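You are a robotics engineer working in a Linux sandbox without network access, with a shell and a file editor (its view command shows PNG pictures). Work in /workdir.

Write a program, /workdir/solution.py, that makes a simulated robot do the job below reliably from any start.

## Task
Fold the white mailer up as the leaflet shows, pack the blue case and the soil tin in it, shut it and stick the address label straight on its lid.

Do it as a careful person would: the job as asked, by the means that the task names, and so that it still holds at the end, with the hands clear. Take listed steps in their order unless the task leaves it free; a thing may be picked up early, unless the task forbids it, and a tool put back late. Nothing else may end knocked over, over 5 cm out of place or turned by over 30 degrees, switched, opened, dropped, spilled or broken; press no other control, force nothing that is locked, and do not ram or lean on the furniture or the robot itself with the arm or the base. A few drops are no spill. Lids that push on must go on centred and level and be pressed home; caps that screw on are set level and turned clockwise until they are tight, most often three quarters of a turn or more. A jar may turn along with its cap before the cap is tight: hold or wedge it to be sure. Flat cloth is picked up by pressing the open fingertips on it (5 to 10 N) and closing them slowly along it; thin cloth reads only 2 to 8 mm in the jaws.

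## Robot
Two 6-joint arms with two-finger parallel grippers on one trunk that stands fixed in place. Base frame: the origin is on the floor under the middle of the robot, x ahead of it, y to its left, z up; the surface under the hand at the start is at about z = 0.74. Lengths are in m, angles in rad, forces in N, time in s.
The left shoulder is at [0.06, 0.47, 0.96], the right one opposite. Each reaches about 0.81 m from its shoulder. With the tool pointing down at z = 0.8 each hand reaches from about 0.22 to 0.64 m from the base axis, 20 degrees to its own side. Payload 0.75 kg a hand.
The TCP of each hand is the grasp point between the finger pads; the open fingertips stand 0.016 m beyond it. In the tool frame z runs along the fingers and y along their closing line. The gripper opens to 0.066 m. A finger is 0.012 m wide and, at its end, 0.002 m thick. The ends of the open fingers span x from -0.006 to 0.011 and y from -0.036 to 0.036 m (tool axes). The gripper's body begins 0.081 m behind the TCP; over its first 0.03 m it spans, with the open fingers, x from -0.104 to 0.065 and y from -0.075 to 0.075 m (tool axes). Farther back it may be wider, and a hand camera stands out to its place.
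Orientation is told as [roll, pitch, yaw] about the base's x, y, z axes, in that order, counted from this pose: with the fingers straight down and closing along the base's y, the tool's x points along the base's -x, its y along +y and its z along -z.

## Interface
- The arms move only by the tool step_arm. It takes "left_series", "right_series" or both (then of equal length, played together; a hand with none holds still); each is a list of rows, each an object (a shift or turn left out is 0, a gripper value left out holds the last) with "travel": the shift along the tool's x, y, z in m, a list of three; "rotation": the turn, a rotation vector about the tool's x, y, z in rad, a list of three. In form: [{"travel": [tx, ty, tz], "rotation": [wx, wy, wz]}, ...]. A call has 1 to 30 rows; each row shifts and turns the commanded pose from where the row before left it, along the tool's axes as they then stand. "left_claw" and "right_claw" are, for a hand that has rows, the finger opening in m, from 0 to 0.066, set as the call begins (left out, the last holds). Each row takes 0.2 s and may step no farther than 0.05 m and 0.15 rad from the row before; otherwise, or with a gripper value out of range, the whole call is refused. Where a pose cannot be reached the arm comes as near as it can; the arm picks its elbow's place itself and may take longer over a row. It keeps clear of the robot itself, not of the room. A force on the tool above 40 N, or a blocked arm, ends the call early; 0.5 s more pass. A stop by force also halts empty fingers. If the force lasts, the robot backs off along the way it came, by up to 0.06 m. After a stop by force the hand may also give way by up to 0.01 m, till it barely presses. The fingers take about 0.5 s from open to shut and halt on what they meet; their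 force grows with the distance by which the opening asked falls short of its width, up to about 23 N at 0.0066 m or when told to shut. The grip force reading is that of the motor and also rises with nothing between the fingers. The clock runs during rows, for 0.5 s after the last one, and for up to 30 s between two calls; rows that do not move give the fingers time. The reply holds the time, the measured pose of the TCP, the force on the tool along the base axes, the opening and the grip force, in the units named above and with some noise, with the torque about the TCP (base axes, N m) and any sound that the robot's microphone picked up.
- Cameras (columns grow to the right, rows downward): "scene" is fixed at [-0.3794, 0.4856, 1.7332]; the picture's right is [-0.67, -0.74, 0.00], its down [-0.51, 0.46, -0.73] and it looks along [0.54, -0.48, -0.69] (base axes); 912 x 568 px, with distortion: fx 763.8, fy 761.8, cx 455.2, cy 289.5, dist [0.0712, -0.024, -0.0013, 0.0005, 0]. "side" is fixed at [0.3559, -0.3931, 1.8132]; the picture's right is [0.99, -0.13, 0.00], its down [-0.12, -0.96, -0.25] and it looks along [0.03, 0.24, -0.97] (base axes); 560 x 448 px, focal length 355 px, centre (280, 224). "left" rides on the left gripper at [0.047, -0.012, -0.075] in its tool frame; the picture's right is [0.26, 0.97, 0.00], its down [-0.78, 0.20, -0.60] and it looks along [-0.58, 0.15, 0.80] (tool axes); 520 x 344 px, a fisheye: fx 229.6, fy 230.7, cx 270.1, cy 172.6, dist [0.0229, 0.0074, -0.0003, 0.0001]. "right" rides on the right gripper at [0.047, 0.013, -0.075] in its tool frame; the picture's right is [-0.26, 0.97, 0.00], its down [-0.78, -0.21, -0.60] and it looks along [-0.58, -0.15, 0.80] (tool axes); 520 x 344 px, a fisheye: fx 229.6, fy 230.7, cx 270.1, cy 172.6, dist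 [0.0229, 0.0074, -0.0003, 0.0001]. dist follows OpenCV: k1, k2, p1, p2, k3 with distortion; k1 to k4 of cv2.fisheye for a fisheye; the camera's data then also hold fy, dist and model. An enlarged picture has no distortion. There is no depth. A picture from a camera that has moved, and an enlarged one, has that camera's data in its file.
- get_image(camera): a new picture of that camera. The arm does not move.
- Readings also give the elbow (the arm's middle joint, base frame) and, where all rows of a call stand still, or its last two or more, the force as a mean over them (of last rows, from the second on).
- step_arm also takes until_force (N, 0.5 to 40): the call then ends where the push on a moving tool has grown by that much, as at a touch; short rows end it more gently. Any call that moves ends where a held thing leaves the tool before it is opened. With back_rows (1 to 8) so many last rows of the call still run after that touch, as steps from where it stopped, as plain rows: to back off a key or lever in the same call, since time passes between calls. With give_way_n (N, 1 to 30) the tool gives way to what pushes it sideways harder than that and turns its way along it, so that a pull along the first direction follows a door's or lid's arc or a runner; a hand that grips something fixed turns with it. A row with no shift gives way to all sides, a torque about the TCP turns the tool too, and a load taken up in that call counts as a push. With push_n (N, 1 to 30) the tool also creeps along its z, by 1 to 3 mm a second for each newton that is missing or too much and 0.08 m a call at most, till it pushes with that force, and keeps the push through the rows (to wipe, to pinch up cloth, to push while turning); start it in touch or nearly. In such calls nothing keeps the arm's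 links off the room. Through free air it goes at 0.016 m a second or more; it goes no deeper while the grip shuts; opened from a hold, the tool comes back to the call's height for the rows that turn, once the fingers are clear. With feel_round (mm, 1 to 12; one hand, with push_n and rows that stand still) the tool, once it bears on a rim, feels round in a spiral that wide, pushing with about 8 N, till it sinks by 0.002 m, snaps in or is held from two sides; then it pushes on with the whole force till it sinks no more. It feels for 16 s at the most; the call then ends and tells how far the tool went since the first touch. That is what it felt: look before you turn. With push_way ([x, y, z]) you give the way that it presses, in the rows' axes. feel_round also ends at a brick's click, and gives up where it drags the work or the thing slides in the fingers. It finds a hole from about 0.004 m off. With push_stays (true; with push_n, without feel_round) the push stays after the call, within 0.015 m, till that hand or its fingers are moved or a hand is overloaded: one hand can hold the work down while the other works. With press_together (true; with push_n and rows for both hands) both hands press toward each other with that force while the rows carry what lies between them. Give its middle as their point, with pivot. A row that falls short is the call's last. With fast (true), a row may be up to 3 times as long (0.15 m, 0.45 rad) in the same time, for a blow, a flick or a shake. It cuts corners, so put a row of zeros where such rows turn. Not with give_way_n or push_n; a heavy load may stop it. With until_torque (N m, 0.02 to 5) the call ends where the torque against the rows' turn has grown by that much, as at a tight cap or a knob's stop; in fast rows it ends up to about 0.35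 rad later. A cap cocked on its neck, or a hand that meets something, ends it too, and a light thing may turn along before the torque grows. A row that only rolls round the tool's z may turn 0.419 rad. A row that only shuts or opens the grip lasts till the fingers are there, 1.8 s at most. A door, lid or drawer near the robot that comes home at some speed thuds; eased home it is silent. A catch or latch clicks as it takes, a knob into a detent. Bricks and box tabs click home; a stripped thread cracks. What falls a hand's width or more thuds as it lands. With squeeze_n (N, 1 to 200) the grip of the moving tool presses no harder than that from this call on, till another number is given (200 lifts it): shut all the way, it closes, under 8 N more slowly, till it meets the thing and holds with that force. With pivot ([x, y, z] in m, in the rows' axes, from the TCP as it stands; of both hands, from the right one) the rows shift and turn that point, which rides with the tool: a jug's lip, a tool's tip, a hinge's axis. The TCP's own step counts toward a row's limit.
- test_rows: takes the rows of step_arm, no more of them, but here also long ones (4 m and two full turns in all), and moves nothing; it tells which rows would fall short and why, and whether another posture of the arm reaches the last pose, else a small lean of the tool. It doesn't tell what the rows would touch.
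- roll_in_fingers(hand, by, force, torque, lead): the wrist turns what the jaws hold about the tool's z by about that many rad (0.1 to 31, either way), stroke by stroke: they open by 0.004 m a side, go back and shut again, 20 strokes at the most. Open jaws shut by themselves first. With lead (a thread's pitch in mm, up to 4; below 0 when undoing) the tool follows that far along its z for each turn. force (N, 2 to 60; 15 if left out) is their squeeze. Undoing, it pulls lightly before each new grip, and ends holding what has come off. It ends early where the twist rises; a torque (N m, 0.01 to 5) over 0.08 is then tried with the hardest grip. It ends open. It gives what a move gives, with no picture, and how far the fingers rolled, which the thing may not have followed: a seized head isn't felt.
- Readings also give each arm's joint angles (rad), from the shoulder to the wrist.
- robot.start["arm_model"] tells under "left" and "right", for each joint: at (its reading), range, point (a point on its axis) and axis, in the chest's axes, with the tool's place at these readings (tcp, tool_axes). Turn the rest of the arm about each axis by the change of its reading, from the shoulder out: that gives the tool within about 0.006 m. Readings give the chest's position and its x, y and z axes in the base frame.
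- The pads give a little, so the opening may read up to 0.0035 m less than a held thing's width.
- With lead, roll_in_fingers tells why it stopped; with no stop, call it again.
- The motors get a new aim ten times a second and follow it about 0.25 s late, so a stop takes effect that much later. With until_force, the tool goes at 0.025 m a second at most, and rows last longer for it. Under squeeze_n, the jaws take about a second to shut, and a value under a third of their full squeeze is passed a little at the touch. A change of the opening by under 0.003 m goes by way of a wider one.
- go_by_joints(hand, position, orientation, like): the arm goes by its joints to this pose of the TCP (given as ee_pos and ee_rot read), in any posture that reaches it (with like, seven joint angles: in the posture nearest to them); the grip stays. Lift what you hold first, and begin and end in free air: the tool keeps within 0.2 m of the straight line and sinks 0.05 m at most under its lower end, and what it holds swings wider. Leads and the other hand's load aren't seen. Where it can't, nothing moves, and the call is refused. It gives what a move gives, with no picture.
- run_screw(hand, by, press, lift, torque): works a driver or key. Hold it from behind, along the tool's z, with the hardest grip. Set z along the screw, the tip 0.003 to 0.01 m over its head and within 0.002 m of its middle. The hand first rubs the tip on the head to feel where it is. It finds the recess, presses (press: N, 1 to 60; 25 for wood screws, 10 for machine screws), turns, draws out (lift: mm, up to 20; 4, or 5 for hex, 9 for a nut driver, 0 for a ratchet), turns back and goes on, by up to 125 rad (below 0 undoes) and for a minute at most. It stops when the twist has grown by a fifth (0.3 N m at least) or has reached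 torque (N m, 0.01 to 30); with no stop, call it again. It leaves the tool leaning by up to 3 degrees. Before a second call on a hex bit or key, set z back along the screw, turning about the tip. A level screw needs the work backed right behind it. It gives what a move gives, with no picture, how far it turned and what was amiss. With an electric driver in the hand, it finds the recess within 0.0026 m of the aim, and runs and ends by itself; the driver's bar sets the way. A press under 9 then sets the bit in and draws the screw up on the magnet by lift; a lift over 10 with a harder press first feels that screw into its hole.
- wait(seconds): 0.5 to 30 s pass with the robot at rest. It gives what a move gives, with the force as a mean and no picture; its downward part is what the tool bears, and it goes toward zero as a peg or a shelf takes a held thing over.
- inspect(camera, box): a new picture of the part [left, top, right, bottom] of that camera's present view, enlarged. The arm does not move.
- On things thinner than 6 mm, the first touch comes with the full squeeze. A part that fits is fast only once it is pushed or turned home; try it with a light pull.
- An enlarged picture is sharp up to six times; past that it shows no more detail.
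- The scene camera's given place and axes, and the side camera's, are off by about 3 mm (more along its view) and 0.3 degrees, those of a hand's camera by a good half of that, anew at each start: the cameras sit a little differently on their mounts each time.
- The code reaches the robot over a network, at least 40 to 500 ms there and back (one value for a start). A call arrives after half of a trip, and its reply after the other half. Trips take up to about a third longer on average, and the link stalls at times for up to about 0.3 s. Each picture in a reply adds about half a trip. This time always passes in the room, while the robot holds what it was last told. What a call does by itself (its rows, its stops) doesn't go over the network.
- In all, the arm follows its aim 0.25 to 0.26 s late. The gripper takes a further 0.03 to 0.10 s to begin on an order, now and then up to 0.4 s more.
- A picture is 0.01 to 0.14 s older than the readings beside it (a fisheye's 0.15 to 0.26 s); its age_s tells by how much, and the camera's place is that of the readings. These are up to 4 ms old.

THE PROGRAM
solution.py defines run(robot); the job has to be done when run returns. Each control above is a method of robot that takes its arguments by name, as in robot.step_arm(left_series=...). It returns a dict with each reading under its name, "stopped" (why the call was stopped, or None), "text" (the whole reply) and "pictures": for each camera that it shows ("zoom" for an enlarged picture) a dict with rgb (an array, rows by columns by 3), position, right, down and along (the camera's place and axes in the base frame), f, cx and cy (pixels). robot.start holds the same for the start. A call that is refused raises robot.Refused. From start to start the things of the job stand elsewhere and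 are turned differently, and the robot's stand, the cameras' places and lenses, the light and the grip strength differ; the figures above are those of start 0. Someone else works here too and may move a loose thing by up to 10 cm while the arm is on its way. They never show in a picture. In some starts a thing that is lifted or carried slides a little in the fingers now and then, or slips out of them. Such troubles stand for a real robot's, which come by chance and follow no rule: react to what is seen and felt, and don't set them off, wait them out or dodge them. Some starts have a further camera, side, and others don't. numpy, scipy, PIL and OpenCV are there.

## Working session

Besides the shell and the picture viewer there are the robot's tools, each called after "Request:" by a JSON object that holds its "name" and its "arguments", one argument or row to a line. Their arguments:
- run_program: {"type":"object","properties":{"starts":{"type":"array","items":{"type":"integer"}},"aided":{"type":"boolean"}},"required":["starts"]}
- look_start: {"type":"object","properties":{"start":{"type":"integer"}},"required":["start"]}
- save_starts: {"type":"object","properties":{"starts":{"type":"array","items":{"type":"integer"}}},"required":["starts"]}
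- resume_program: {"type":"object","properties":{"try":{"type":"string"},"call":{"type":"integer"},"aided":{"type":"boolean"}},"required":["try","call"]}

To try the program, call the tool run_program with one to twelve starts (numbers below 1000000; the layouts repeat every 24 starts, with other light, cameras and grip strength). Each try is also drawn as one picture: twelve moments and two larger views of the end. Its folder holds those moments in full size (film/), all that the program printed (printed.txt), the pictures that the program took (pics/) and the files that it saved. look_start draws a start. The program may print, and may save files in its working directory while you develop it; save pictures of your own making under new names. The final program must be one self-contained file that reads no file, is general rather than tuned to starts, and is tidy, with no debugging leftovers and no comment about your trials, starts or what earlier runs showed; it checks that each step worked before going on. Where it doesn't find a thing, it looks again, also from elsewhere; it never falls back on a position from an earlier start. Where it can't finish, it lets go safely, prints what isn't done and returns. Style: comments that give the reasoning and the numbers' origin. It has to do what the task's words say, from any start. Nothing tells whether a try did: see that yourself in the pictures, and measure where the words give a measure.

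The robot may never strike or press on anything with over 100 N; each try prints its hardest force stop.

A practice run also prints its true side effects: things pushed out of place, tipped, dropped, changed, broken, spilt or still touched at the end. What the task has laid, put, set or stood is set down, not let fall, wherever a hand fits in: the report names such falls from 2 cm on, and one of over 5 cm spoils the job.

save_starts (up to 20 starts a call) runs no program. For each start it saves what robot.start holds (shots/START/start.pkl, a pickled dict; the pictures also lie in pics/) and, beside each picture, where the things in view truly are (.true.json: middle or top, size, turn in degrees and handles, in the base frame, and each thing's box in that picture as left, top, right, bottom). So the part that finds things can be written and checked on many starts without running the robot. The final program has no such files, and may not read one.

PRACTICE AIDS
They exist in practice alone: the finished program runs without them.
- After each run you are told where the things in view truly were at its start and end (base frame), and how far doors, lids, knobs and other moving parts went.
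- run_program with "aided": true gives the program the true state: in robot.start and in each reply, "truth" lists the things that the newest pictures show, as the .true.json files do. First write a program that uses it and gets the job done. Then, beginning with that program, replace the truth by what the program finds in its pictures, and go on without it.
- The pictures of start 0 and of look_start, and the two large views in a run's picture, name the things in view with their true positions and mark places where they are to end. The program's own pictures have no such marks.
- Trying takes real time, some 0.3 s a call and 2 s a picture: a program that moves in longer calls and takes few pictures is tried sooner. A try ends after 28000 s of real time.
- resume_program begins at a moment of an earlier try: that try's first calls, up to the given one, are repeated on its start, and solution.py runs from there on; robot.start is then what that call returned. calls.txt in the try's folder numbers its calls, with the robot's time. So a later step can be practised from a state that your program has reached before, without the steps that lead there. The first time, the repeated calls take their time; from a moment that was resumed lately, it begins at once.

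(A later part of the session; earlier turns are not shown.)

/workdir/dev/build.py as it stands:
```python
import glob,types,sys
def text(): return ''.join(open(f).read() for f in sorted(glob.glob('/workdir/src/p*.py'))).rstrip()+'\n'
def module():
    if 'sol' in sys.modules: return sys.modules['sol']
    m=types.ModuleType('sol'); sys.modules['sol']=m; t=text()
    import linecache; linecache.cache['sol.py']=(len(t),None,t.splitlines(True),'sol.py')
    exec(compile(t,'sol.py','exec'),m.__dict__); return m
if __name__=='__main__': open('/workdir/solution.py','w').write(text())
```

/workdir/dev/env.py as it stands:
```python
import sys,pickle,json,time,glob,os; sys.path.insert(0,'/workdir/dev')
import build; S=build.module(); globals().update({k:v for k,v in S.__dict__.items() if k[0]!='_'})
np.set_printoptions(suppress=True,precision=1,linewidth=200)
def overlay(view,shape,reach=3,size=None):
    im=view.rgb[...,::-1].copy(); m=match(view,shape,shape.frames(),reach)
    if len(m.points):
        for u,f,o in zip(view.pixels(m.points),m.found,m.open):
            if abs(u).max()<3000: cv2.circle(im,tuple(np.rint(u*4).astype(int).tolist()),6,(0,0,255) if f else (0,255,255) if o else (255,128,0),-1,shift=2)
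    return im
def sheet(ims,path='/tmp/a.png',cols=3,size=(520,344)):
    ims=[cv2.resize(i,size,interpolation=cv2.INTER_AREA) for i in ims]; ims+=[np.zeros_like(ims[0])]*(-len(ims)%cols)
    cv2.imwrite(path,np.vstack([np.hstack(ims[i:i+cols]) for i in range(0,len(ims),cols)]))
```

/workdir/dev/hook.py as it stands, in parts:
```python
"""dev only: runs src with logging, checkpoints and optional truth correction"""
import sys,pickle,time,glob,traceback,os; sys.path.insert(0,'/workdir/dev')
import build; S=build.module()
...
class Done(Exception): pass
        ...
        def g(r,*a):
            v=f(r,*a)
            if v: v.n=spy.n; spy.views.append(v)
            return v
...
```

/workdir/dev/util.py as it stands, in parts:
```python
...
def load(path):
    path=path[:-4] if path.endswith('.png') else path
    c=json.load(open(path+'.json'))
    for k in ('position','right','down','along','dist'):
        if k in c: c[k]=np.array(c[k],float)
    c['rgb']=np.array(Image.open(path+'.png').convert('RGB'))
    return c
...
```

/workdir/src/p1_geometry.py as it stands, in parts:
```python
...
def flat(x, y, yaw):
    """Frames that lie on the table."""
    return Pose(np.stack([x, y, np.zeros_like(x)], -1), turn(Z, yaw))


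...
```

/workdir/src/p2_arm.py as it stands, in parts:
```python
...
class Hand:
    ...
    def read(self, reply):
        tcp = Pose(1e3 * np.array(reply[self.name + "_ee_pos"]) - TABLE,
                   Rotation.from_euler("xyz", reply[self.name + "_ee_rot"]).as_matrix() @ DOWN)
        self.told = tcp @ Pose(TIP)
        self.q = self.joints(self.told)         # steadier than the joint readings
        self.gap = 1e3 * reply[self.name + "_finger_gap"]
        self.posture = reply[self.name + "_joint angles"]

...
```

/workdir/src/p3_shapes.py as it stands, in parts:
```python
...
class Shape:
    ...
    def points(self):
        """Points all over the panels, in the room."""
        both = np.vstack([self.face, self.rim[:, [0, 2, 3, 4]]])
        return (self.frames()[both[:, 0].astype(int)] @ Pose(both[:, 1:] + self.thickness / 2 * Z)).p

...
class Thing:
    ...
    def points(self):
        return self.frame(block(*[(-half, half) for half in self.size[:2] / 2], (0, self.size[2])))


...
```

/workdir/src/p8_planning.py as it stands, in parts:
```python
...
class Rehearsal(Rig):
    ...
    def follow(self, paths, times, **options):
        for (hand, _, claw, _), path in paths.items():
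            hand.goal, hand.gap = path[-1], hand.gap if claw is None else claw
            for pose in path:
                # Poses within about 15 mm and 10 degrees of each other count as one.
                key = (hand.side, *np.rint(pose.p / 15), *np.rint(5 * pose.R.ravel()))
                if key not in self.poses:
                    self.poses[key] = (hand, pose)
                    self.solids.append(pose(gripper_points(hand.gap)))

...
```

Request:
{"name": "run_program", "arguments": {
  "starts": [14,3,19,7],
  "aided": true
}}

```text
start 14: the program ran to its end; ended at 230 s after 141 calls; force stops 0; side effects: none; picture: runs/078_start14/film.png
truly, at the start (base frame, m): white mailer middle [0.324, 0.005, 0.741], turned -89.0 degrees; blue case middle [0.468, -0.297, 0.757], turned 19.0 degrees; white mailer inside top [0.328, 0.005, 0.743], turned -89.0 degrees; soil tin middle [0.494, -0.37, 0.757], turned 19.0 degrees; address label middle [0.312, 0.359, 0.815], turned -76.0 degrees; white mailer left outer wall middle [0.322, 0.127, 0.741], turned to -0.0 degrees (shut 90.0, open 0.0); white mailer left back ear middle [0.409, 0.122, 0.741], turned to 0.0 degrees (shut 90.0, open 0.0); white mailer back wall middle [0.412, 0.006, 0.741], turned to -0.0 degrees (shut 90.0, open 0.0); white mailer left wall top middle [0.322, 0.16, 0.741], turned to 0.0 degrees (shut 90.0, open 0.0); white mailer left front ear middle [0.235, 0.12, 0.741], turned to -0.0 degrees (shut 90.0, open 0.0); white mailer front wall middle [0.236, 0.003, 0.741], turned to 0.0 degrees (shut 90.0, open 0.0); white mailer left inner wall middle [0.321, 0.191, 0.741], turned to 0.0 degrees (shut 90.0, open 0.0); white mailer left lid wing middle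 [0.498, 0.111, 0.741], turned to 0.0 degrees (shut 90.0, open 0.0); white mailer lid middle [0.498, 0.007, 0.741], turned to -0.0 degrees (shut 90.0, open 0.0); white mailer right outer wall middle [0.325, -0.118, 0.741], turned to -0.0 degrees (shut 90.0, open 0.0); white mailer right back ear middle [0.412, -0.11, 0.741], turned to 0.0 degrees (shut 90.0, open 0.0)
truly, at the end (base frame, m): white mailer middle [0.338, 0.006, 0.741], turned -89.0 degrees; blue case middle [0.468, -0.297, 0.757], turned 19.0 degrees; white mailer inside top [0.342, 0.006, 0.743], turned -89.0 degrees; soil tin middle [0.494, -0.37, 0.757], turned 19.0 degrees; address label middle [0.312, 0.359, 0.815], turned -76.0 degrees; label feeder middle [0.352, 0.368, 0.777], turned -76.0 degrees; white mailer left inner wall middle [0.336, 0.192, 0.747], turned to 9.8 degrees (shut 90.0, open 0.0); outgoing samples board middle [0.484, -0.342, 0.744], turned 19.0 degrees; white mailer right inner wall middle [0.341, -0.18, 0.746], turned to 9.0 degrees (shut 90.0, open 0.0); white mailer left wall top middle [0.337, 0.161, 0.742], turned to 0.2 degrees (shut 90.0, open 0.0); white mailer right wall top middle [0.34, -0.149, 0.742], turned to 0.4 degrees (shut 90.0, open 0.0); white mailer left outer wall middle [0.337, 0.129, 0.742], turned to 0.1 degrees (shut 90.0, open 0.0); white mailer left front ear middle [0.25, 0.121, 0.742], turned to 0.1 degrees (shut 90.0, open 0.0); white mailer right outer wall middle [0.34, -0.116, 0.742], turned to 0.1 degrees (shut 90.0, open 0.0); white mailer left back ear middle [0.424, 0.098, 0.768], turned to 87.0 degrees (shut 90.0, open 0.0); white mailer right front ear middle [0.253, -0.111, 0.742], turned to 0.1 degrees (shut 90.0, open 0.0)
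truly, parts that move: white mailer left outer wall turns from 90 (shut) to 0 (open) degrees: -0 at the start, -0.2 to 0.2 on the way, 0.1 at the end; white mailer left back ear turns from 90 (shut) to 0 (open) degrees: 0 at the start, 0 to 166.4 on the way, 87 at the end; white mailer back wall turns from 90 (shut) to 0 (open) degrees: -0 at the start, -0 to 0.1 on the way, 0 at the end; white mailer left wall top turns from 90 (shut) to 0 (open) degrees: 0 at the start, 0 to 4.9 on the way, 0.2 at the end; white mailer left front ear turns from 90 (shut) to 0 (open) degrees: -0 at the start, -0 to 0.1 on the way, 0.1 at the end; white mailer front wall turns from 90 (shut) to 0 (open) degrees: 0 at the start, 0 to 0.1 on the way, 0.1 at the end; white mailer left inner wall turns from 90 (shut) to 0 (open) degrees: 0 at the start, 0 to 32.2 on the way, 9.8 at the end; white mailer left lid wing turns from 90 (shut) to 0 (open) degrees: 0 at the start, 0 to 0.1 on the way, 0.1 at the end
Trying again to lift the front wall: right hand out of reach, approached as far as the arm can: row 9 (row 9: the arm would meet the robot's body; short by 0.015 m and 0.052 rad).
== 136 t216 lift the front wall #2
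Trying again to lift the front wall: right hand out of reach, approached as far as the arm can: row 10 (row 10: the arm would meet the robot's body; short by 0.039 m and 0.14 rad).
== 141 t229 lift the front wall #3
HALT at lift the front wall
END calls 141 t 229 pics 45 lBE=87 lI=10 rBE=87 rI=9

start 3: the program ran to its end; ended at 122 s after 65 calls; force stops 0; side effects: none; picture: runs/078_start3/film.png
truly, at the start (base frame, m): white mailer middle [0.341, -0.035, 0.741], turned -88.0 degrees; blue case middle [0.56, -0.356, 0.757], turned 145.0 degrees; white mailer inside top [0.345, -0.035, 0.743], turned -88.0 degrees; soil tin middle [0.605, -0.292, 0.757], turned 145.0 degrees; address label middle [0.365, 0.363, 0.815], turned -86.0 degrees; white mailer left outer wall middle [0.337, 0.087, 0.741], turned to -0.0 degrees (shut 90.0, open 0.0); white mailer left wall top middle [0.336, 0.12, 0.741], turned to 0.0 degrees (shut 90.0, open 0.0); white mailer left inner wall middle [0.335, 0.152, 0.741], turned to 0.0 degrees (shut 90.0, open 0.0); white mailer left back ear middle [0.424, 0.083, 0.741], turned to 0.0 degrees (shut 90.0, open 0.0); white mailer left front ear middle [0.251, 0.078, 0.741], turned to -0.0 degrees (shut 90.0, open 0.0); white mailer back wall middle [0.429, -0.033, 0.741], turned to -0.0 degrees (shut 90.0, open 0.0); white mailer front wall middle [0.253, -0.038, 0.741], turned to -0.0 degrees (shut 90.0, open 0.0); white mailer left lid wing middle [0.513, 0.073, 0.741], turned to 0.0 degrees (shut 90.0, open 0.0); white mailer lid middle [0.515, -0.03, 0.741], turned to -0.0 degrees (shut 90.0, open 0.0); white mailer right outer wall middle [0.344, -0.158, 0.741], turned to -0.0 degrees (shut 90.0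, open 0.0); white mailer right back ear middle [0.431, -0.149, 0.741], turned to 0.0 degrees (shut 90.0, open 0.0)
truly, at the end (base frame, m): white mailer middle [0.344, -0.031, 0.742], turned -88.0 degrees; blue case middle [0.56, -0.356, 0.757], turned 145.0 degrees; white mailer inside top [0.348, -0.031, 0.743], turned -88.0 degrees; soil tin middle [0.605, -0.292, 0.757], turned 145.0 degrees; address label middle [0.365, 0.363, 0.815], turned -86.0 degrees; label feeder middle [0.405, 0.365, 0.777], turned -86.0 degrees; white mailer right inner wall middle [0.352, -0.218, 0.742], turned to -0.0 degrees (shut 90.0, open 0.0); white mailer right wall top middle [0.351, -0.186, 0.742], turned to -0.0 degrees (shut 90.0, open 0.0); white mailer left inner wall middle [0.336, 0.155, 0.742], turned to -0.0 degrees (shut 90.0, open 0.0); white mailer right outer wall middle [0.349, -0.154, 0.742], turned to 0.1 degrees (shut 90.0, open 0.0); white mailer right front ear middle [0.263, -0.151, 0.742], turned to 0.1 degrees (shut 90.0, open 0.0); white mailer left wall top middle [0.338, 0.124, 0.742], turned to 0.0 degrees (shut 90.0, open 0.0); white mailer right back ear middle [0.436, -0.143, 0.747], turned to 12.9 degrees (shut 90.0, open 0.0); white mailer left outer wall middle [0.339, 0.091, 0.742], turned to 0.0 degrees (shut 90.0, open 0.0); outgoing samples board middle [0.587, -0.317, 0.744], turned 145.0 degrees; white mailer left back ear middle [0.426, 0.088, 0.742], turned to 0.0 degrees (shut 90.0, open 0.0)
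truly, parts that move: white mailer left outer wall turns from 90 (shut) to 0 (open) degrees: -0 at the start, -0 to -0 on the way, 0 at the end; white mailer left wall top turns from 90 (shut) to 0 (open) degrees: 0 at the start, 0 to 0 on the way, 0 at the end; white mailer left inner wall turns from 90 (shut) to 0 (open) degrees: 0 at the start, 0 to 0 on the way, -0 at the end; white mailer left back ear turns from 90 (shut) to 0 (open) degrees: 0 at the start, 0 to 0 on the way, 0 at the end; white mailer left front ear turns from 90 (shut) to 0 (open) degrees: -0 at the start, -0 to -0 on the way, -0 at the end; white mailer back wall turns from 90 (shut) to 0 (open) degrees: -0 at the start, -0 to 0.1 on the way, 0 at the end; white mailer front wall turns from 90 (shut) to 0 (open) degrees: -0 at the start, -0 to -0 on the way, -0 at the end; white mailer left lid wing turns from 90 (shut) to 0 (open) degrees: 0 at the start, 0 to 0 on the way, 0 at the end
Trying again to lift the right side wall: right hand out of reach, approached as far as the arm can: row 10 (row 10: the arm would meet the robot's body; short by 0.015 m and 0.07 rad).
== 60 t109 lift the right side wall #2
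Trying again to lift the right side wall: right hand out of reach, approached as far as the arm can: row 10 (row 10: the arm would meet the robot's body; short by 0.036 m and 0.14 rad).
== 65 t122 lift the right side wall #3
HALT at lift the right side wall
END calls 65 t 122 pics 28 rBE=13

start 19: the program ran to its end; ended at 121 s after 65 calls; force stops 0; side effects: none; picture: runs/078_start19/film.png
truly, at the start (base frame, m): white mailer middle [0.366, -0.039, 0.741], turned -83.0 degrees; blue case middle [0.55, -0.398, 0.757], turned 179.0 degrees; white mailer inside top [0.37, -0.039, 0.743], turned -83.0 degrees; soil tin middle [0.551, -0.32, 0.757], turned 179.0 degrees; address label middle [0.305, 0.348, 0.815], turned -96.0 degrees; white mailer right inner wall middle [0.387, -0.225, 0.741], turned to 0.0 degrees (shut 90.0, open 0.0); white mailer right wall top middle [0.383, -0.193, 0.741], turned to 0.0 degrees (shut 90.0, open 0.0); white mailer right outer wall middle [0.38, -0.161, 0.741], turned to -0.0 degrees (shut 90.0, open 0.0); white mailer right back ear middle [0.465, -0.145, 0.741], turned to 0.0 degrees (shut 90.0, open 0.0); white mailer right front ear middle [0.293, -0.164, 0.741], turned to -0.0 degrees (shut 90.0, open 0.0); white mailer left front ear middle [0.266, 0.066, 0.741], turned to -0.0 degrees (shut 90.0, open 0.0); white mailer left outer wall middle [0.352, 0.083, 0.741], turned to -0.0 degrees (shut 90.0, open 0.0); white mailer left wall top middle [0.348, 0.115, 0.741], turned to 0.0 degrees (shut 90.0, open 0.0); white mailer left inner wall middle [0.344, 0.146, 0.741], turned to 0.0 degrees (shut 90.0, open 0.0); outgoing samples board middle [0.55, -0.35, 0.744], turned 179.0 degrees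; white mailer front wall middle [0.279, -0.049, 0.741], turned to 0.0 degrees (shut 90.0, open 0.0)
truly, at the end (base frame, m): white mailer middle [0.371, -0.035, 0.742], turned -83.0 degrees; blue case middle [0.55, -0.398, 0.757], turned 179.0 degrees; white mailer inside top [0.375, -0.034, 0.743], turned -83.0 degrees; soil tin middle [0.551, -0.32, 0.757], turned 179.0 degrees; address label middle [0.305, 0.348, 0.815], turned -96.0 degrees; label feeder middle [0.345, 0.344, 0.777], turned -96.0 degrees; white mailer right inner wall middle [0.394, -0.22, 0.742], turned to -0.0 degrees (shut 90.0, open 0.0); white mailer right wall top middle [0.39, -0.188, 0.742], turned to -0.0 degrees (shut 90.0, open 0.0); white mailer right front ear middle [0.299, -0.161, 0.742], turned to 0.0 degrees (shut 90.0, open 0.0); white mailer left inner wall middle [0.347, 0.15, 0.742], turned to -0.0 degrees (shut 90.0, open 0.0); white mailer right outer wall middle [0.386, -0.156, 0.742], turned to 0.1 degrees (shut 90.0, open 0.0); outgoing samples board middle [0.55, -0.35, 0.744], turned 179.0 degrees; white mailer left wall top middle [0.351, 0.119, 0.742], turned to -0.0 degrees (shut 90.0, open 0.0); white mailer right back ear middle [0.471, -0.138, 0.748], turned to 13.8 degrees (shut 90.0, open 0.0); white mailer left outer wall middle [0.355, 0.087, 0.742], turned to 0.1 degrees (shut 90.0, open 0.0); white mailer left back ear middle [0.442, 0.091, 0.742], turned to 0.0 degrees (shut 90.0, open 0.0)
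truly, parts that move: white mailer right inner wall turns from 90 (shut) to 0 (open) degrees: 0 at the start, 0 to 0 on the way, -0 at the end; white mailer right wall top turns from 90 (shut) to 0 (open) degrees: 0 at the start, 0 to 0 on the way, -0 at the end; white mailer right outer wall turns from 90 (shut) to 0 (open) degrees: -0 at the start, -0 to 0.1 on the way, 0.1 at the end; white mailer right back ear turns from 90 (shut) to 0 (open) degrees: 0 at the start, 0 to 39.1 on the way, 13.8 at the end; white mailer right front ear turns from 90 (shut) to 0 (open) degrees: -0 at the start, -0 to -0 on the way, 0 at the end; white mailer left front ear turns from 90 (shut) to 0 (open) degrees: -0 at the start, -0 to -0 on the way, -0 at the end; white mailer left outer wall turns from 90 (shut) to 0 (open) degrees: -0 at the start, -0 to 0.1 on the way, 0.1 at the end; white mailer left wall top turns from 90 (shut) to 0 (open) degrees: 0 at the start, 0 to 0 on the way, -0 at the end
Trying again to lift the right side wall: right hand out of reach, approached as far as the arm can: row 11 (row 11: the arm would meet the robot's body; short by 0.014 m and 0.052 rad).
== 60 t108 lift the right side wall #2
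Trying again to lift the right side wall: right hand out of reach, approached as far as the arm can: row 10 (row 10: the arm would meet the robot's body; short by 0.024 m and 0.087 rad).
== 65 t121 lift the right side wall #3
HALT at lift the right side wall
END calls 65 t 121 pics 28 rBE=14

start 7: the program ran to its end; ended at 104 s after 51 calls; force stops 0; side effects: none; picture: runs/078_start7/film.png
truly, at the start (base frame, m): white mailer middle [0.323, -0.004, 0.741], turned -65.0 degrees; blue case middle [0.386, -0.299, 0.757], turned -1.0 degrees; white mailer inside top [0.326, -0.002, 0.743], turned -65.0 degrees; soil tin middle [0.384, -0.377, 0.757], turned -1.0 degrees; address label middle [0.308, 0.358, 0.815], turned -107.0 degrees; white mailer left back ear middle [0.352, 0.138, 0.741], turned to 0.0 degrees (shut 90.0, open 0.0); white mailer left outer wall middle [0.271, 0.107, 0.741], turned to -0.0 degrees (shut 90.0, open 0.0); white mailer left wall top middle [0.257, 0.137, 0.741], turned to 0.0 degrees (shut 90.0, open 0.0); white mailer back wall middle [0.402, 0.034, 0.741], turned to -0.0 degrees (shut 90.0, open 0.0); white mailer left lid wing middle [0.438, 0.164, 0.741], turned to 0.0 degrees (shut 90.0, open 0.0); white mailer left inner wall middle [0.244, 0.165, 0.741], turned to 0.0 degrees (shut 90.0, open 0.0); white mailer lid middle [0.481, 0.07, 0.741], turned to -0.0 degrees (shut 90.0, open 0.0); white mailer left front ear middle [0.195, 0.065, 0.741], turned to -0.0 degrees (shut 90.0, open 0.0); outgoing samples board middle [0.385, -0.347, 0.744], turned -1.0 degrees; white mailer front wall middle [0.243, -0.041, 0.741], turned to 0.0 degrees (shut 90.0, open 0.0); label feeder middle [0.346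, 0.346, 0.777], turned -107.0 degrees
truly, at the end (base frame, m): white mailer middle [0.323, -0.004, 0.741], turned -65.0 degrees; blue case middle [0.386, -0.299, 0.757], turned -1.0 degrees; white mailer inside top [0.326, -0.002, 0.743], turned -65.0 degrees; soil tin middle [0.384, -0.377, 0.757], turned -1.0 degrees; address label middle [0.308, 0.358, 0.815], turned -107.0 degrees; label feeder middle [0.346, 0.346, 0.777], turned -107.0 degrees; outgoing samples board middle [0.385, -0.347, 0.744], turned -1.0 degrees; white mailer right inner wall middle [0.402, -0.173, 0.741], turned to 0.0 degrees (shut 90.0, open 0.0); white mailer left inner wall middle [0.244, 0.165, 0.741], turned to 0.0 degrees (shut 90.0, open 0.0); white mailer left back ear middle [0.352, 0.138, 0.741], turned to 0.0 degrees (shut 90.0, open 0.0); white mailer left lid wing middle [0.438, 0.164, 0.741], turned to 0.0 degrees (shut 90.0, open 0.0); white mailer right front ear middle [0.293, -0.146, 0.741], turned to -0.0 degrees (shut 90.0, open 0.0); white mailer right wall top middle [0.388, -0.144, 0.741], turned to 0.0 degrees (shut 90.0, open 0.0); white mailer left wall top middle [0.257, 0.137, 0.741], turned to 0.0 degrees (shut 90.0, open 0.0); white mailer right outer wall middle [0.374, -0.115, 0.741], turned to -0.0 degrees (shut 90.0, open 0.0); white mailer left outer wall middle [0.271, 0.107, 0.741], turned to -0.0 degrees (shut 90.0, open 0.0)
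truly, parts that move: white mailer left back ear turns from 90 (shut) to 0 (open) degrees: 0 at the start, 0 to 0 on the way, 0 at the end; white mailer left outer wall turns from 90 (shut) to 0 (open) degrees: -0 at the start, -0 to -0 on the way, -0 at the end; white mailer left wall top turns from 90 (shut) to 0 (open) degrees: 0 at the start, 0 to 0 on the way, 0 at the end; white mailer back wall turns from 90 (shut) to 0 (open) degrees: -0 at the start, -0 to -0 on the way, -0 at the end; white mailer left lid wing turns from 90 (shut) to 0 (open) degrees: 0 at the start, 0 to 0 on the way, 0 at the end; white mailer left inner wall turns from 90 (shut) to 0 (open) degrees: 0 at the start, 0 to 0 on the way, 0 at the end; white mailer lid turns from 90 (shut) to 0 (open) degrees: -0 at the start, -0 to -0 on the way, -0 at the end; white mailer left front ear turns from 90 (shut) to 0 (open) degrees: -0 at the start, -0 to -0 on the way, -0 at the end
Trying again to lift the right back ear: right hand out of reach, approached as far as the arm can: row 9 (row 9: the arm would meet the robot's body; short by 0.019 m and 0.07 rad).
== 46 t91 lift the right back ear #2
Trying again to lift the right back ear: right hand out of reach, approached as far as the arm can: row 9 (row 9: the arm would meet the robot's body; short by 0.012 m and 0.035 rad).
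== 51 t104 lift the right back ear #3
HALT at lift the right back ear
END calls 51 t 104 pics 25
```

```bash
cd /workdir; cut -c1-210 runs/078_start14/trace.txt | grep -v "get_image\|inspect"; sed -n 40,70p runs/078_start7/trace.txt | cut -c1-200
```

```text
1 t2 survey:1735>take_aim:892 |r 329 -349 184 e -12 -112 -132 F 3 1 1 g66.0 || box 324 5 -89
2 t3 survey:1737>park:918>fly:884 |r 328 -351 189 e -2 -1 -1 F 2 2 -1 g66.0 ||
3 t5 survey:1735>take_aim:892 |l 329 349 185 e -16 285 -29 F 2 -2 1 g66.0 ||
4 t6 survey:1737>park:918>fly:884 |l 328 350 190 e -2 0 0 F 2 0 0 g66.0 ||
10 t13 survey:1747>fly:884 |r 330 -171 148 e 0 -1 -2 F -2 -2 0 g66.0 ||
12 t17 survey:1747>fly:884 |r 431 -119 132 e 1 1 2 F -2 -2 1 g66.0 ||
14 t24 survey:1747>fly:884 |r 300 -69 139 e 0 1 -1 F -1 -2 1 g66.0 ||
16 t28 survey:1747>fly:884 |r 396 -200 167 e -4 0 -3 F 3 0 -1 g66.0 ||
18 t33 survey:1747>fly:884 |r 329 -131 130 e -1 -1 0 F -2 -3 0 g66.0 ||
20 t36 survey:1747>fly:884 |r 399 -31 127 e -1 -1 -3 F 2 2 0 g66.0 ||
24 t40 survey:1750>park:918>fly:884 |r 330 -350 191 e 0 0 1 F 3 1 0 g66.0 ||
26 t44 survey:1747>fly:884 |l 330 170 148 e 0 0 -2 F -1 2 0 g66.0 ||
28 t48 survey:1747>fly:884 |l 431 121 130 e 1 1 0 F -2 3 1 g66.0 ||
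30 t54 survey:1747>fly:884 |l 301 72 139 e 1 2 -1 F -2 4 0 g66.0 ||
32 t59 survey:1747>fly:884 |l 400 200 166 e 0 0 -4 F 3 -1 -1 g66.0 ||
34 t63 survey:1747>fly:884 |l 330 131 129 e 0 1 -1 F -4 3 0 g66.0 ||
36 t66 survey:1747>fly:884 |l 400 31 126 e 0 1 -4 F 2 -3 0 g66.0 ||
40 t70 survey:1750>park:918>fly:884 |l 331 352 191 e 1 2 1 F 2 -2 0 g66.0 ||
   CAL right [-0.8  0.  -0.2  3.1  0.1  1.3] left [-0.9  0.6 -0.8  3.6  1.6  2.6]
   LOOK 322 8 -89 err [-1.4  3.5 -0.2] agree 244/256 cpu 0.2
== 41 t70 lift the right back ear
42 t80 prise:1052>approach:968>fly:884 |r 116 82 41 e -1 0 0 F 4 -3 1 g66.0 ||
   LOOK 323 8 -89 err [-1.   3.2 -0.1] agree 272/311 cpu 0.2
45 t82 prise:1052>approach:972>arrive:854 |r 117 83 42 e -1 1 0 F 2 -2 0 g66.0 ||
46 t83 prise:1053 |r 119 80 3 e 2 -2 -3 F 1 -2 1 g66.0 ||
47 t84 prise:1054 |r 119 81 2 e 1 -1 1 F 8 -7 22 g64.7 ||
48 t86 prise:1055 |r 115 81 3 e 3 -1 1 F 8 -7 20 g58.5 ||
49 t90 prise:1056 |r 107 83 21 e 0 -5 0 F 6 -4 18 g56.2 || box 326 7 -89 rBE=39
50 t91 prise:1058 |r 108 84 24 e 1 -4 0 F -1 1 0 g63.7 || rBE=14
51 t93 prise:1059 |r 119 84 54 e 2 2 -3 F -3 3 -1 g64.0 ||
52 t96 withdraw:927>fly:884 |r 209 21 170 e -1 1 0 F -3 2 -1 g64.0 ||
   LOOK 325 12 -89 err [-1.6  3.1  0.1] rBE=13(14) agree 185/238 cpu 0.2
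== 53 t96 lift the right side wall
54 t98 prise:1052>approach:968>fly:884 |r 188 -1 40 e 1 -1 -1 F 0 -1 0 g64.0 ||
   LOOK 326 12 -89 err [-0.6  3.9  0.2] agree 253/307 cpu 0.2
57 t99 prise:1052>approach:972>arrive:854 |r 187 0 41 e 0 0 -1 F 1 -3 1 g64.0 ||
58 t101 prise:1053 |r 190 -1 4 e 3 -1 -2 F 0 0 2 g64.0 ||
59 t102 prise:1054 |r 189 1 2 e 2 1 0 F 8 -4 22 g64.7 || box 327 9 -89
60 t105 prise:1055 |r 185 1 3 e 3 1 1 F 8 -6 23 g58.0 ||
61 t106 prise:1056 |r 179 1 21 e 2 1 1 F 4 -2 18 g56.9 || rI=31 rR=7
62 t108 prise:1058 |r 177 0 23 e 0 0 1 F -2 2 -2 g65.0 || box 329 12 -89 rI=9 rR=0
63 t110 prise:1059 |r 188 3 56 e 1 3 0 F -2 1 -1 g65.0 ||
64 t112 withdraw:927>fly:884 |r 211 1 170 e 1 1 0 F -1 -1 -1 g65.0 ||
   LOOK 327 15 -90 err [-1.8  3.4 -0.3] rI=10(9) agree 186/227 cpu 0.2
== 65 t112 lift the left back ear
66 t115 prise:1052>approach:968>fly:884 |l -115 82 42 e 2 0 0 F -3 -2 2 g66.0 ||
   LOOK 327 16 -90 err [-1.9  3.6 -0.2] agree 265/311 cpu 0.2
69 t116 prise:1052>approach:972>arrive:854 |l -116 81 42 e 2 -1 0 F 3 2 -1 g66.0 ||
70 t118 prise:1052>approach:972>arrive:858 |l -119 81 39 e -2 -1 -2 F 3 2 -1 g66.0 ||
71 t119 prise:1052>approach:972>arrive:858 |l -117 81 41 e 1 -1 -1 F 0 0 -2 g66.0 ||
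72 t120 prise:1053 |l -118 80 6 e -1 -2 1 F 1 1 2 g66.0 ||
73 t121 prise:1054 |l -118 80 1 e -1 -2 0 F -6 -5 18 g65.5 ||
74 t123 prise:1055 |l -115 80 2 e -2 -2 0 F -7 -6 18 g58.8 ||
75 t126 prise:1056 |l -107 82 20 e 1 -6 0 F -5 -4 18 g56.2 || box 331 10 -89 lBE=39
76 t127 prise:1058 |l -106 86 24 e 1 -2 1 F -4 -4 0 g64.2 || box 333 9 -90 lBE=14
77 t130 prise:1059 |l -119 81 55 e -2 -1 -1 F 4 3 0 g64.2 ||
78 t132 withdraw:927>fly:884 |l -209 19 170 e 1 -1 0 F 2 3 0 g64.2 ||
   LOOK 331 12 -90 err [-1.6  3.  -0. ] lBE=14(14) agree 193/243 cpu 0.2
== 79 t132 lift the left side wall
80 t135 prise:1052>approach:968>fly:884 |l -188 -2 41 e -1 -2 -1 F 0 0 1 g64.2 ||
   LOOK 331 12 -90 err [-1.6  2.9 -0. ] agree 254/307 cpu 0.3
83 t136 prise:1052>approach:972>arrive:854 |l -187 0 41 e 0 0 -1 F -2 -2 0 g64.2 ||
84 t138 prise:1053 |l -188 -2 5 e -1 -2 0 F 0 0 1 g64.2 ||
85 t139 prise:1054 |l -188 -2 2 e -1 -2 0 F -6 -6 21 g63.4 ||
86 t141 prise:1055 |l -185 -2 2 e -3 -2 0 F -7 -6 22 g57.2 ||
87 t143 prise:1056 |l -179 -1 19 e -1 -1 0 F -5 -1 18 g55.9 || lR=5 lI=32
88 t144 prise:1058 |l -177 -1 23 e 1 -1 0 F 0 0 -1 g64.0 || box 335 6 -89 lR=0 lI=10
89 t146 prise:1059 |l -188 0 56 e -1 0 0 F 3 3 -2 g64.0 ||
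90 t148 withdraw:927>fly:884 |l -210 1 169 e 0 1 -1 F 0 0 -2 g64.0 ||
   LOOK 333 9 -89 err [-1.5  2.9 -0. ] lI=9(10) agree 188/244 cpu 0.2
== 91 t148 fold the right back ear
92 t151 fold_over:1085>approach:968>fly:884 |l -71 20 75 e 1 0 1 F -3 -2 1 g0.0 ||
93 t153 fold_over:1085>approach:968>fly:884 |r 126 83 69 e 0 1 1 F 3 -2 1 g49.9 ||
   LOOK 334 9 -89 err [-1.   3.2  0.1] agree 347/413 cpu 0.3
97 t155 fold_over:1085>approach:972>arrive:854 |r 126 81 67 e 0 -1 -1 F 1 -1 0 g49.9 |l -72 20 73 e 0 0 -1 F 2 3 -2 g0.0 ||
98 t156 fold_back_ear:1104>fold_over:1086>press:1010 |l -74 20 11 e -2 0 -1 F 0 0 1 g0.0 ||
99 t157 fold_back_ear:1104>fold_over:1086>press:1011 |l -76 19 3 e -4 -1 -1 F -7 -1 19 g0.0 ||
100 t158 fold_back_ear:1104>fold_over:1087>press:1010 |r 127 82 18 e 1 0 1 F -1 0 1 g49.9 |l -76 19 3 e -4 -1 -1 F -6 -2 20 g0.0 ||
101 t160 fold_back_ear:1104>fold_over:1087>press:1011 |r 126 82 9 e 0 0 1 F 1 -4 2 g49.9 |l -76 19 3 e -4 -1 -1 F -5 -1 20 g0.0 ||
102 t162 fold_back_ear:1104>fold_over:1089>push:1081 |r 96 85 36 e 4 3 -2 F 3 -1 1 g50.2 |l -75 20 3 e -3 0 0 F -8 -6 18 g0.0 || box 337 4 -89 rBE=54
103 t163 fold_back_ear:1104>fold_over:1090>push:1081 |r 67 83 50 e 2 1 0 F 5 -2 1 g50.2 |l -74 20 3 e -2 0 0 F -4 -1 20 g0.0 || rBE=91
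104 t164 fold_back_ear:1104>fold_over:1092>push:1081 |r 55 84 40 e 3 2 -1 F 1 0 1 g26.3 |l -74 20 3 e -2 0 0 F -7 -5 18 g0.0 || rBE=127
105 t166 fold_back_ear:1104>fold_over:1093>push:1081 |r 35 83 20 e 0 1 1 F 0 0 1 g26.0 |l -74 20 3 e -2 0 0 F -6 -5 18 g0.0 || rBE=167
106 t168 fold_back_ear:1104>fold_over:1096>push:1081 |r 87 82 44 e 0 0 -2 F -3 3 -2 g26.0 |l -74 20 3 e -2 0 0 F -4 0 19 g0.0 || rBE=88
107 t169 fold_back_ear:1104>fold_over:1098 |r 99 81 84 e 0 -1 -2 F -3 3 -1 g26.0 |l -74 20 3 e -2 0 0 F -3 0 19 g0.0 ||
108 t171 fold_back_ear:1104>fold_over:1099>lift:1015 |l -72 19 77 e 0 -1 -1 F 0 -1 -2 g0.0 ||
109 t173 withdraw:927>fly:884 |r 211 20 170 e 1 0 0 F -2 2 0 g26.0 ||
110 t175 withdraw:927>fly:884 |l -210 20 170 e 0 0 0 F 2 2 -1 g0.0 ||
   LOOK 335 8 -89 err [-1.7  3.2 -0.2] rBE=87(87) agree 226/251 cpu 0.2
== 111 t175 fold the left back ear
112 t178 fold_over:1085>approach:968>fly:884 |r 71 20 75 e -1 0 1 F 2 -2 1 g0.0 ||
113 t180 fold_over:1085>approach:968>fly:884 |l -126 82 69 e 0 0 1 F -3 -4 0 g49.9 ||
   LOOK 335 8 -89 err [-1.4  3.6 -0.1] agree 396/454 cpu 0.3
117 t182 fold_over:1085>approach:972>arrive:854 |r 71 20 73 e -1 0 0 F 0 0 1 g0.0 |l -126 83 69 e 0 1 0 F -2 -2 0 g49.9 ||
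118 t183 fold_back_ear:1104>fold_over:1086>press:1010 |r 72 21 10 e 0 1 -1 F 0 1 1 g0.0 ||
119 t184 fold_back_ear:1104>fold_over:1086>press:1011 |r 75 19 4 e 3 -1 0 F 5 -1 20 g0.0 ||
120 t185 fold_back_ear:1104>fold_over:1087>press:1010 |r 75 19 4 e 3 -1 0 F 5 -2 21 g0.0 |l -127 80 16 e -1 -2 0 F 0 1 2 g49.9 ||
121 t186 fold_back_ear:1104>fold_over:1087>press:1011 |r 75 19 4 e 3 -1 0 F 4 -2 22 g0.0 |l -126 81 8 e 1 -1 0 F -3 -2 1 g49.9 ||
122 t188 fold_back_ear:1104>fold_over:1089>push:1081 |r 74 20 4 e 2 0 0 F 9 -7 21 g0.0 |l -94 85 37 e -3 3 -1 F -1 0 -2 g49.9 || box 338 5 -89 lBE=56
123 t190 fold_back_ear:1104>fold_over:1090>push:1081 |r 74 20 4 e 2 0 0 F 8 -6 20 g0.0 |l -67 84 48 e -2 2 -1 F -4 -2 1 g49.9 || lBE=90
124 t191 fold_back_ear:1104>fold_over:1092>push:1081 |r 74 20 4 e 2 0 0 F 7 -5 21 g0.0 |l -56 83 40 e -4 1 -1 F -1 -1 2 g26.0 || lBE=124
125 t193 fold_back_ear:1104>fold_over:1093>push:1081 |r 74 20 4 e 2 0 0 F 2 -1 19 g0.0 |l -36 82 19 e -1 0 1 F 1 0 3 g26.0 || lBE=166
126 t195 fold_back_ear:1104>fold_over:1096>push:1081 |r 73 20 4 e 1 0 0 F 8 -4 19 g0.0 |l -88 83 44 e 0 1 -2 F 4 4 -1 g26.0 || lBE=88
127 t196 fold_back_ear:1104>fold_over:1098 |r 73 20 4 e 1 0 0 F 8 -4 19 g0.0 |l -100 81 84 e 0 -1 -2 F 3 2 -1 g26.0 ||
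128 t197 fold_back_ear:1104>fold_over:1099>lift:1015 |r 71 22 77 e -1 2 -1 F 1 0 -2 g0.0 ||
129 t200 withdraw:927>fly:884 |r 210 20 170 e 0 0 0 F -2 3 0 g0.0 ||
130 t202 withdraw:927>fly:884 |l -210 20 170 e 0 0 0 F 3 2 0 g26.0 ||
   LOOK 337 9 -89 err [-1.2  3.4 -0.1] lBE=87(87) agree 243/254 cpu 0.2
== 131 t202 lift the front wall
132 t209 slide:1687>approach:968>fly:884 |r 126 -259 96 e -6 -259 32 F 3 1 6 g19.8 ||
   >> right hand out of reach, approached as far as the arm can: row 9 (row 9: the arm would meet the robot's body; short by 0.015 m and 0.052 rad)
   SETBACK right hand out of reach, approached as far as the arm can: row 9 (row 9: the arm would meet the robot's body; short by 0.015 m and 0.052 rad)
133 t213 back_off:1827>fly:884 |r 355 -11 191 e -5 0 1 F -1 0 -1 g20.0 ||
134 t214 back_off:1827>fly:886>take_aim:892 |r 359 -10 192 e 0 1 2 F 0 0 -1 g20.0 ||
135 t216 back_off:1827>fly:884 |l -341 -4 191 e -1 -1 1 F 1 2 0 g26.0 ||
   LOOK 337 10 -89 err [-1.   3.5 -0.1] FW=-1(0?) agree 262/274 cpu 0.2
== 136 t216 lift the front wall #2
137 t223 slide:1687>approach:968>fly:884 |r 148 -281 96 e 16 -281 31 F 3 1 1 g20.0 ||
   >> right hand out of reach, approached as far as the arm can: row 10 (row 10: the arm would meet the robot's body; short by 0.039 m and 0.14 rad)
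   SETBACK right hand out of reach, approached as far as the arm can: row 10 (row 10: the arm would meet the robot's body; short by 0.039 m and 0.14 rad)
138 t227 back_off:1827>fly:884 |r 354 -12 193 e -5 -1 3 F 0 1 -1 g20.0 ||
139 t228 back_off:1827>fly:886>take_aim:892 |r 360 -10 193 e 0 1 3 F 0 0 -2 g20.0 ||
140 t229 back_off:1827>fly:884 |l -340 -3 189 e 0 0 -1 F -1 -3 0 g26.0 ||
   LOOK 337 9 -89 err [-1.   3.5 -0.1] FW=-1(0?) agree 262/274 cpu 0.2
== 141 t229 lift the front wall #3
END calls 141 t 229 pics 45 lBE=87 lI=10 rBE=87 rI=9
40 t72 survey:1750>park:918>fly:884 |l 329 350 191 e -1 0 1 F 2 -1 0 g65.9 ||
   CAL right [-0.7 -0.8  0.7  4.2 -1.9 -4.3] left [-0.8  0.4 -0.3  4.1  1.1  0.4]
41 inspect scene
   LOOK 323 1 -65 err [0.6 4.6 0. ] agree 173/178 cpu 0.1
== 41 t72 lift the right back ear
42 t85 slide:1687>approach:968>fly:884 |r 33 -291 99 e -101 -296 34 F 2 -1 0 g20.4 ||
   >> right hand out of reach, approached as far as the arm can: row 9 (row 9: the arm would meet the robot's body; short by 0.019 m and 0.07 rad)
   SETBACK right hand out of reach, approached as far as the arm can: row 9 (row 9: the arm would meet the robot's body; short by 0.019 m and 0.07 rad)
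43 t88 back_off:1827>fly:884 |r 316 -144 191 e -4 -1 1 F -1 -3 0 g20.4 ||
44 t89 back_off:1827>fly:886>take_aim:892 |r 321 -143 189 e 0 -1 -1 F 0 -3 -1 g20.4 ||
45 t91 back_off:1827>fly:884 |l -312 155 190 e 1 1 0 F -1 0 -1 g65.9 ||
46 inspect scene
   LOOK 323 1 -65 err [0.6 4.5 0.1] rBE=-0(0?) agree 174/180 cpu 0.2
== 46 t91 lift the right back ear #2
47 t97 slide:1687>approach:968>fly:884 |r 28 -297 97 e -107 -301 32 F 3 -1 0 g20.4 ||
   >> right hand out of reach, approached as far as the arm can: row 9 (row 9: the arm would meet the robot's body; short by 0.012 m and 0.035 rad)
   SETBACK right hand out of reach, approached as far as the arm can: row 9 (row 9: the arm would meet the robot's body; short by 0.012 m and 0.035 rad)
48 t101 back_off:1827>fly:884 |r 315 -138 191 e -5 4 1 F 0 -2 -1 g20.4 ||
49 t102 back_off:1827>fly:886>take_aim:892 |r 321 -139 191 e 1 4 1 F 0 1 0 g20.4 ||
50 t104 back_off:1827>fly:884 |l -313 154 191 e 0 0 1 F 2 2 -1 g65.9 ||
51 inspect scene
   LOOK 323 1 -65 err [0.6 4.6 0. ] rBE=-0(0?) agree 173/179 cpu 0.2
== 51 t104 lift the right back ear #3
END calls 51 t 104 pics 25 
```

View /workdir/runs/078_start3/film.png

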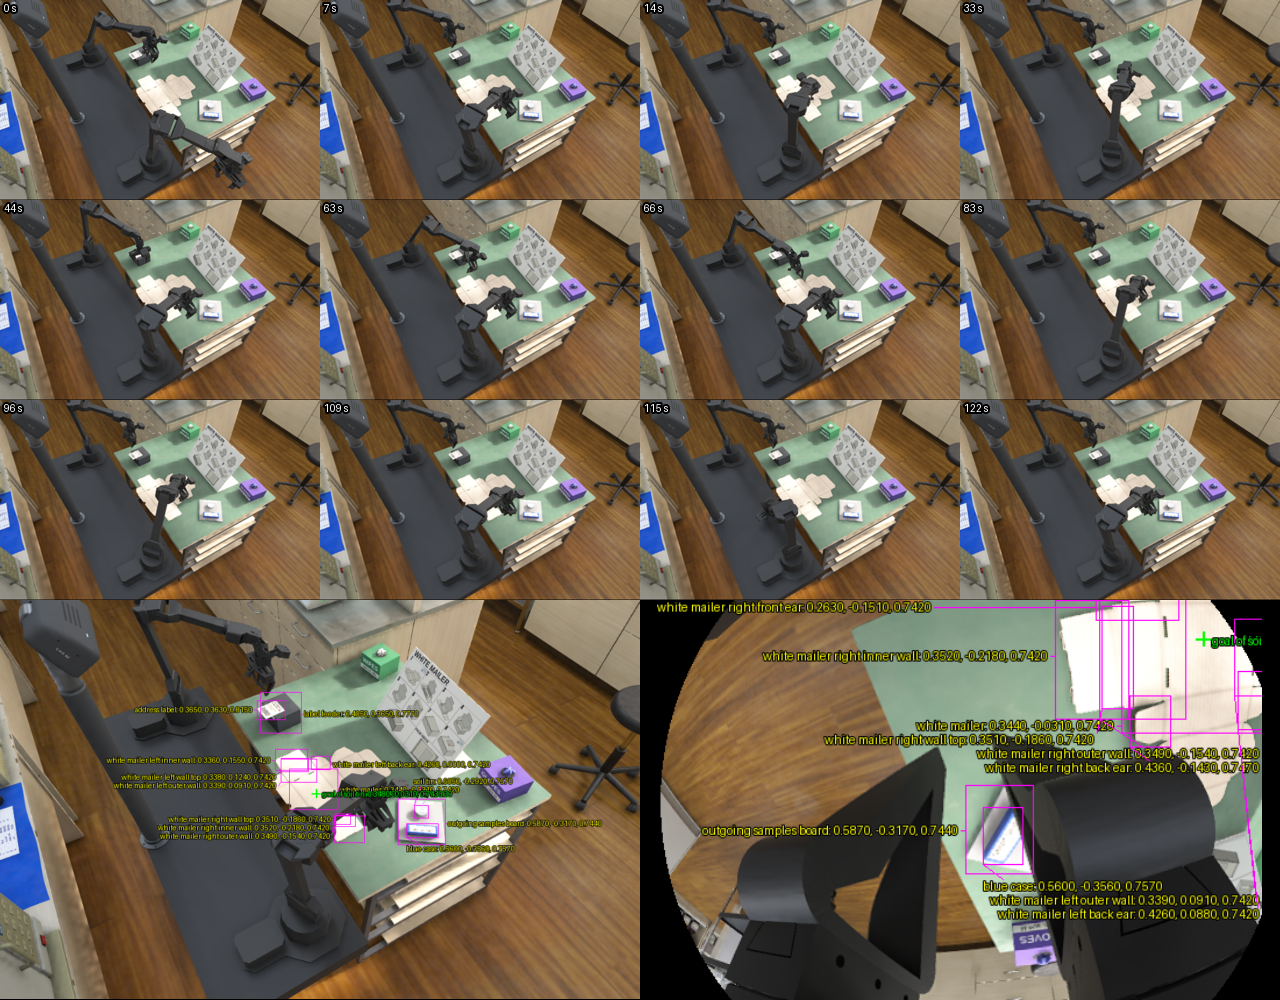

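```bash
cd /workdir; python - <<'E'
p='src/p8_planning.py'; s=open(p).read()
s=s.replace('''        for (hand, _, claw, _), path in paths.items():
            hand.goal, hand.gap''','''        for (hand, _, claw, _), path in paths.items():
            hand = self.hands[hand.side]
            hand.goal, hand.gap''')
open(p,'w').write(s)
import sys; sys.path.insert(0,'/workdir/dev')
from env import *
import hook
ims=[]
for k in (14,3,19,7):
    r,T,th=pickle.load(open(f'runs/078_start{k}/ck41.pkl','rb')); g=r.ground
    im=np.dstack([np.clip(g.heights*2,0,255),g.table*90,np.clip(g.heights*.7,0,255)]).astype(np.uint8); im=cv2.resize(im,None,fx=3,fy=3,interpolation=0)
    px=lambda P:np.rint(((P[...,:2]-g.CORNER)/5*3+1)[...,::-1]).astype(np.int32)
    for n,t in th.items():
        if 'size' in t and 'centre' in t:
            if k==14: print(n,t['size'])
            w,l=1e3*np.array(t['size'][:2])/2; cv2.polylines(im,[px(flat(*(1e3*np.array(t['centre'][:2])),t['yaw'])([(w,l,0),(-w,l,0),(-w,-l,0),(w,-l,0)]))],True,(0,255,255))
    for p in px(r.mailer.points()): im[p[1],p[0]]=255
    ims.append(im[::-1,::-1])
sheet(ims,cols=2,size=(720,408))
E
```

```text
white mailer [0.186, 0.118, 0.003]
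blue case [0.1, 0.034, 0.018]
soil tin [0.044, 0.044, 0.018]
address label [0.07, 0.085, 0.0]
outgoing samples board [0.15, 0.17, 0.008]
label feeder [0.12, 0.118, 0.075]
```

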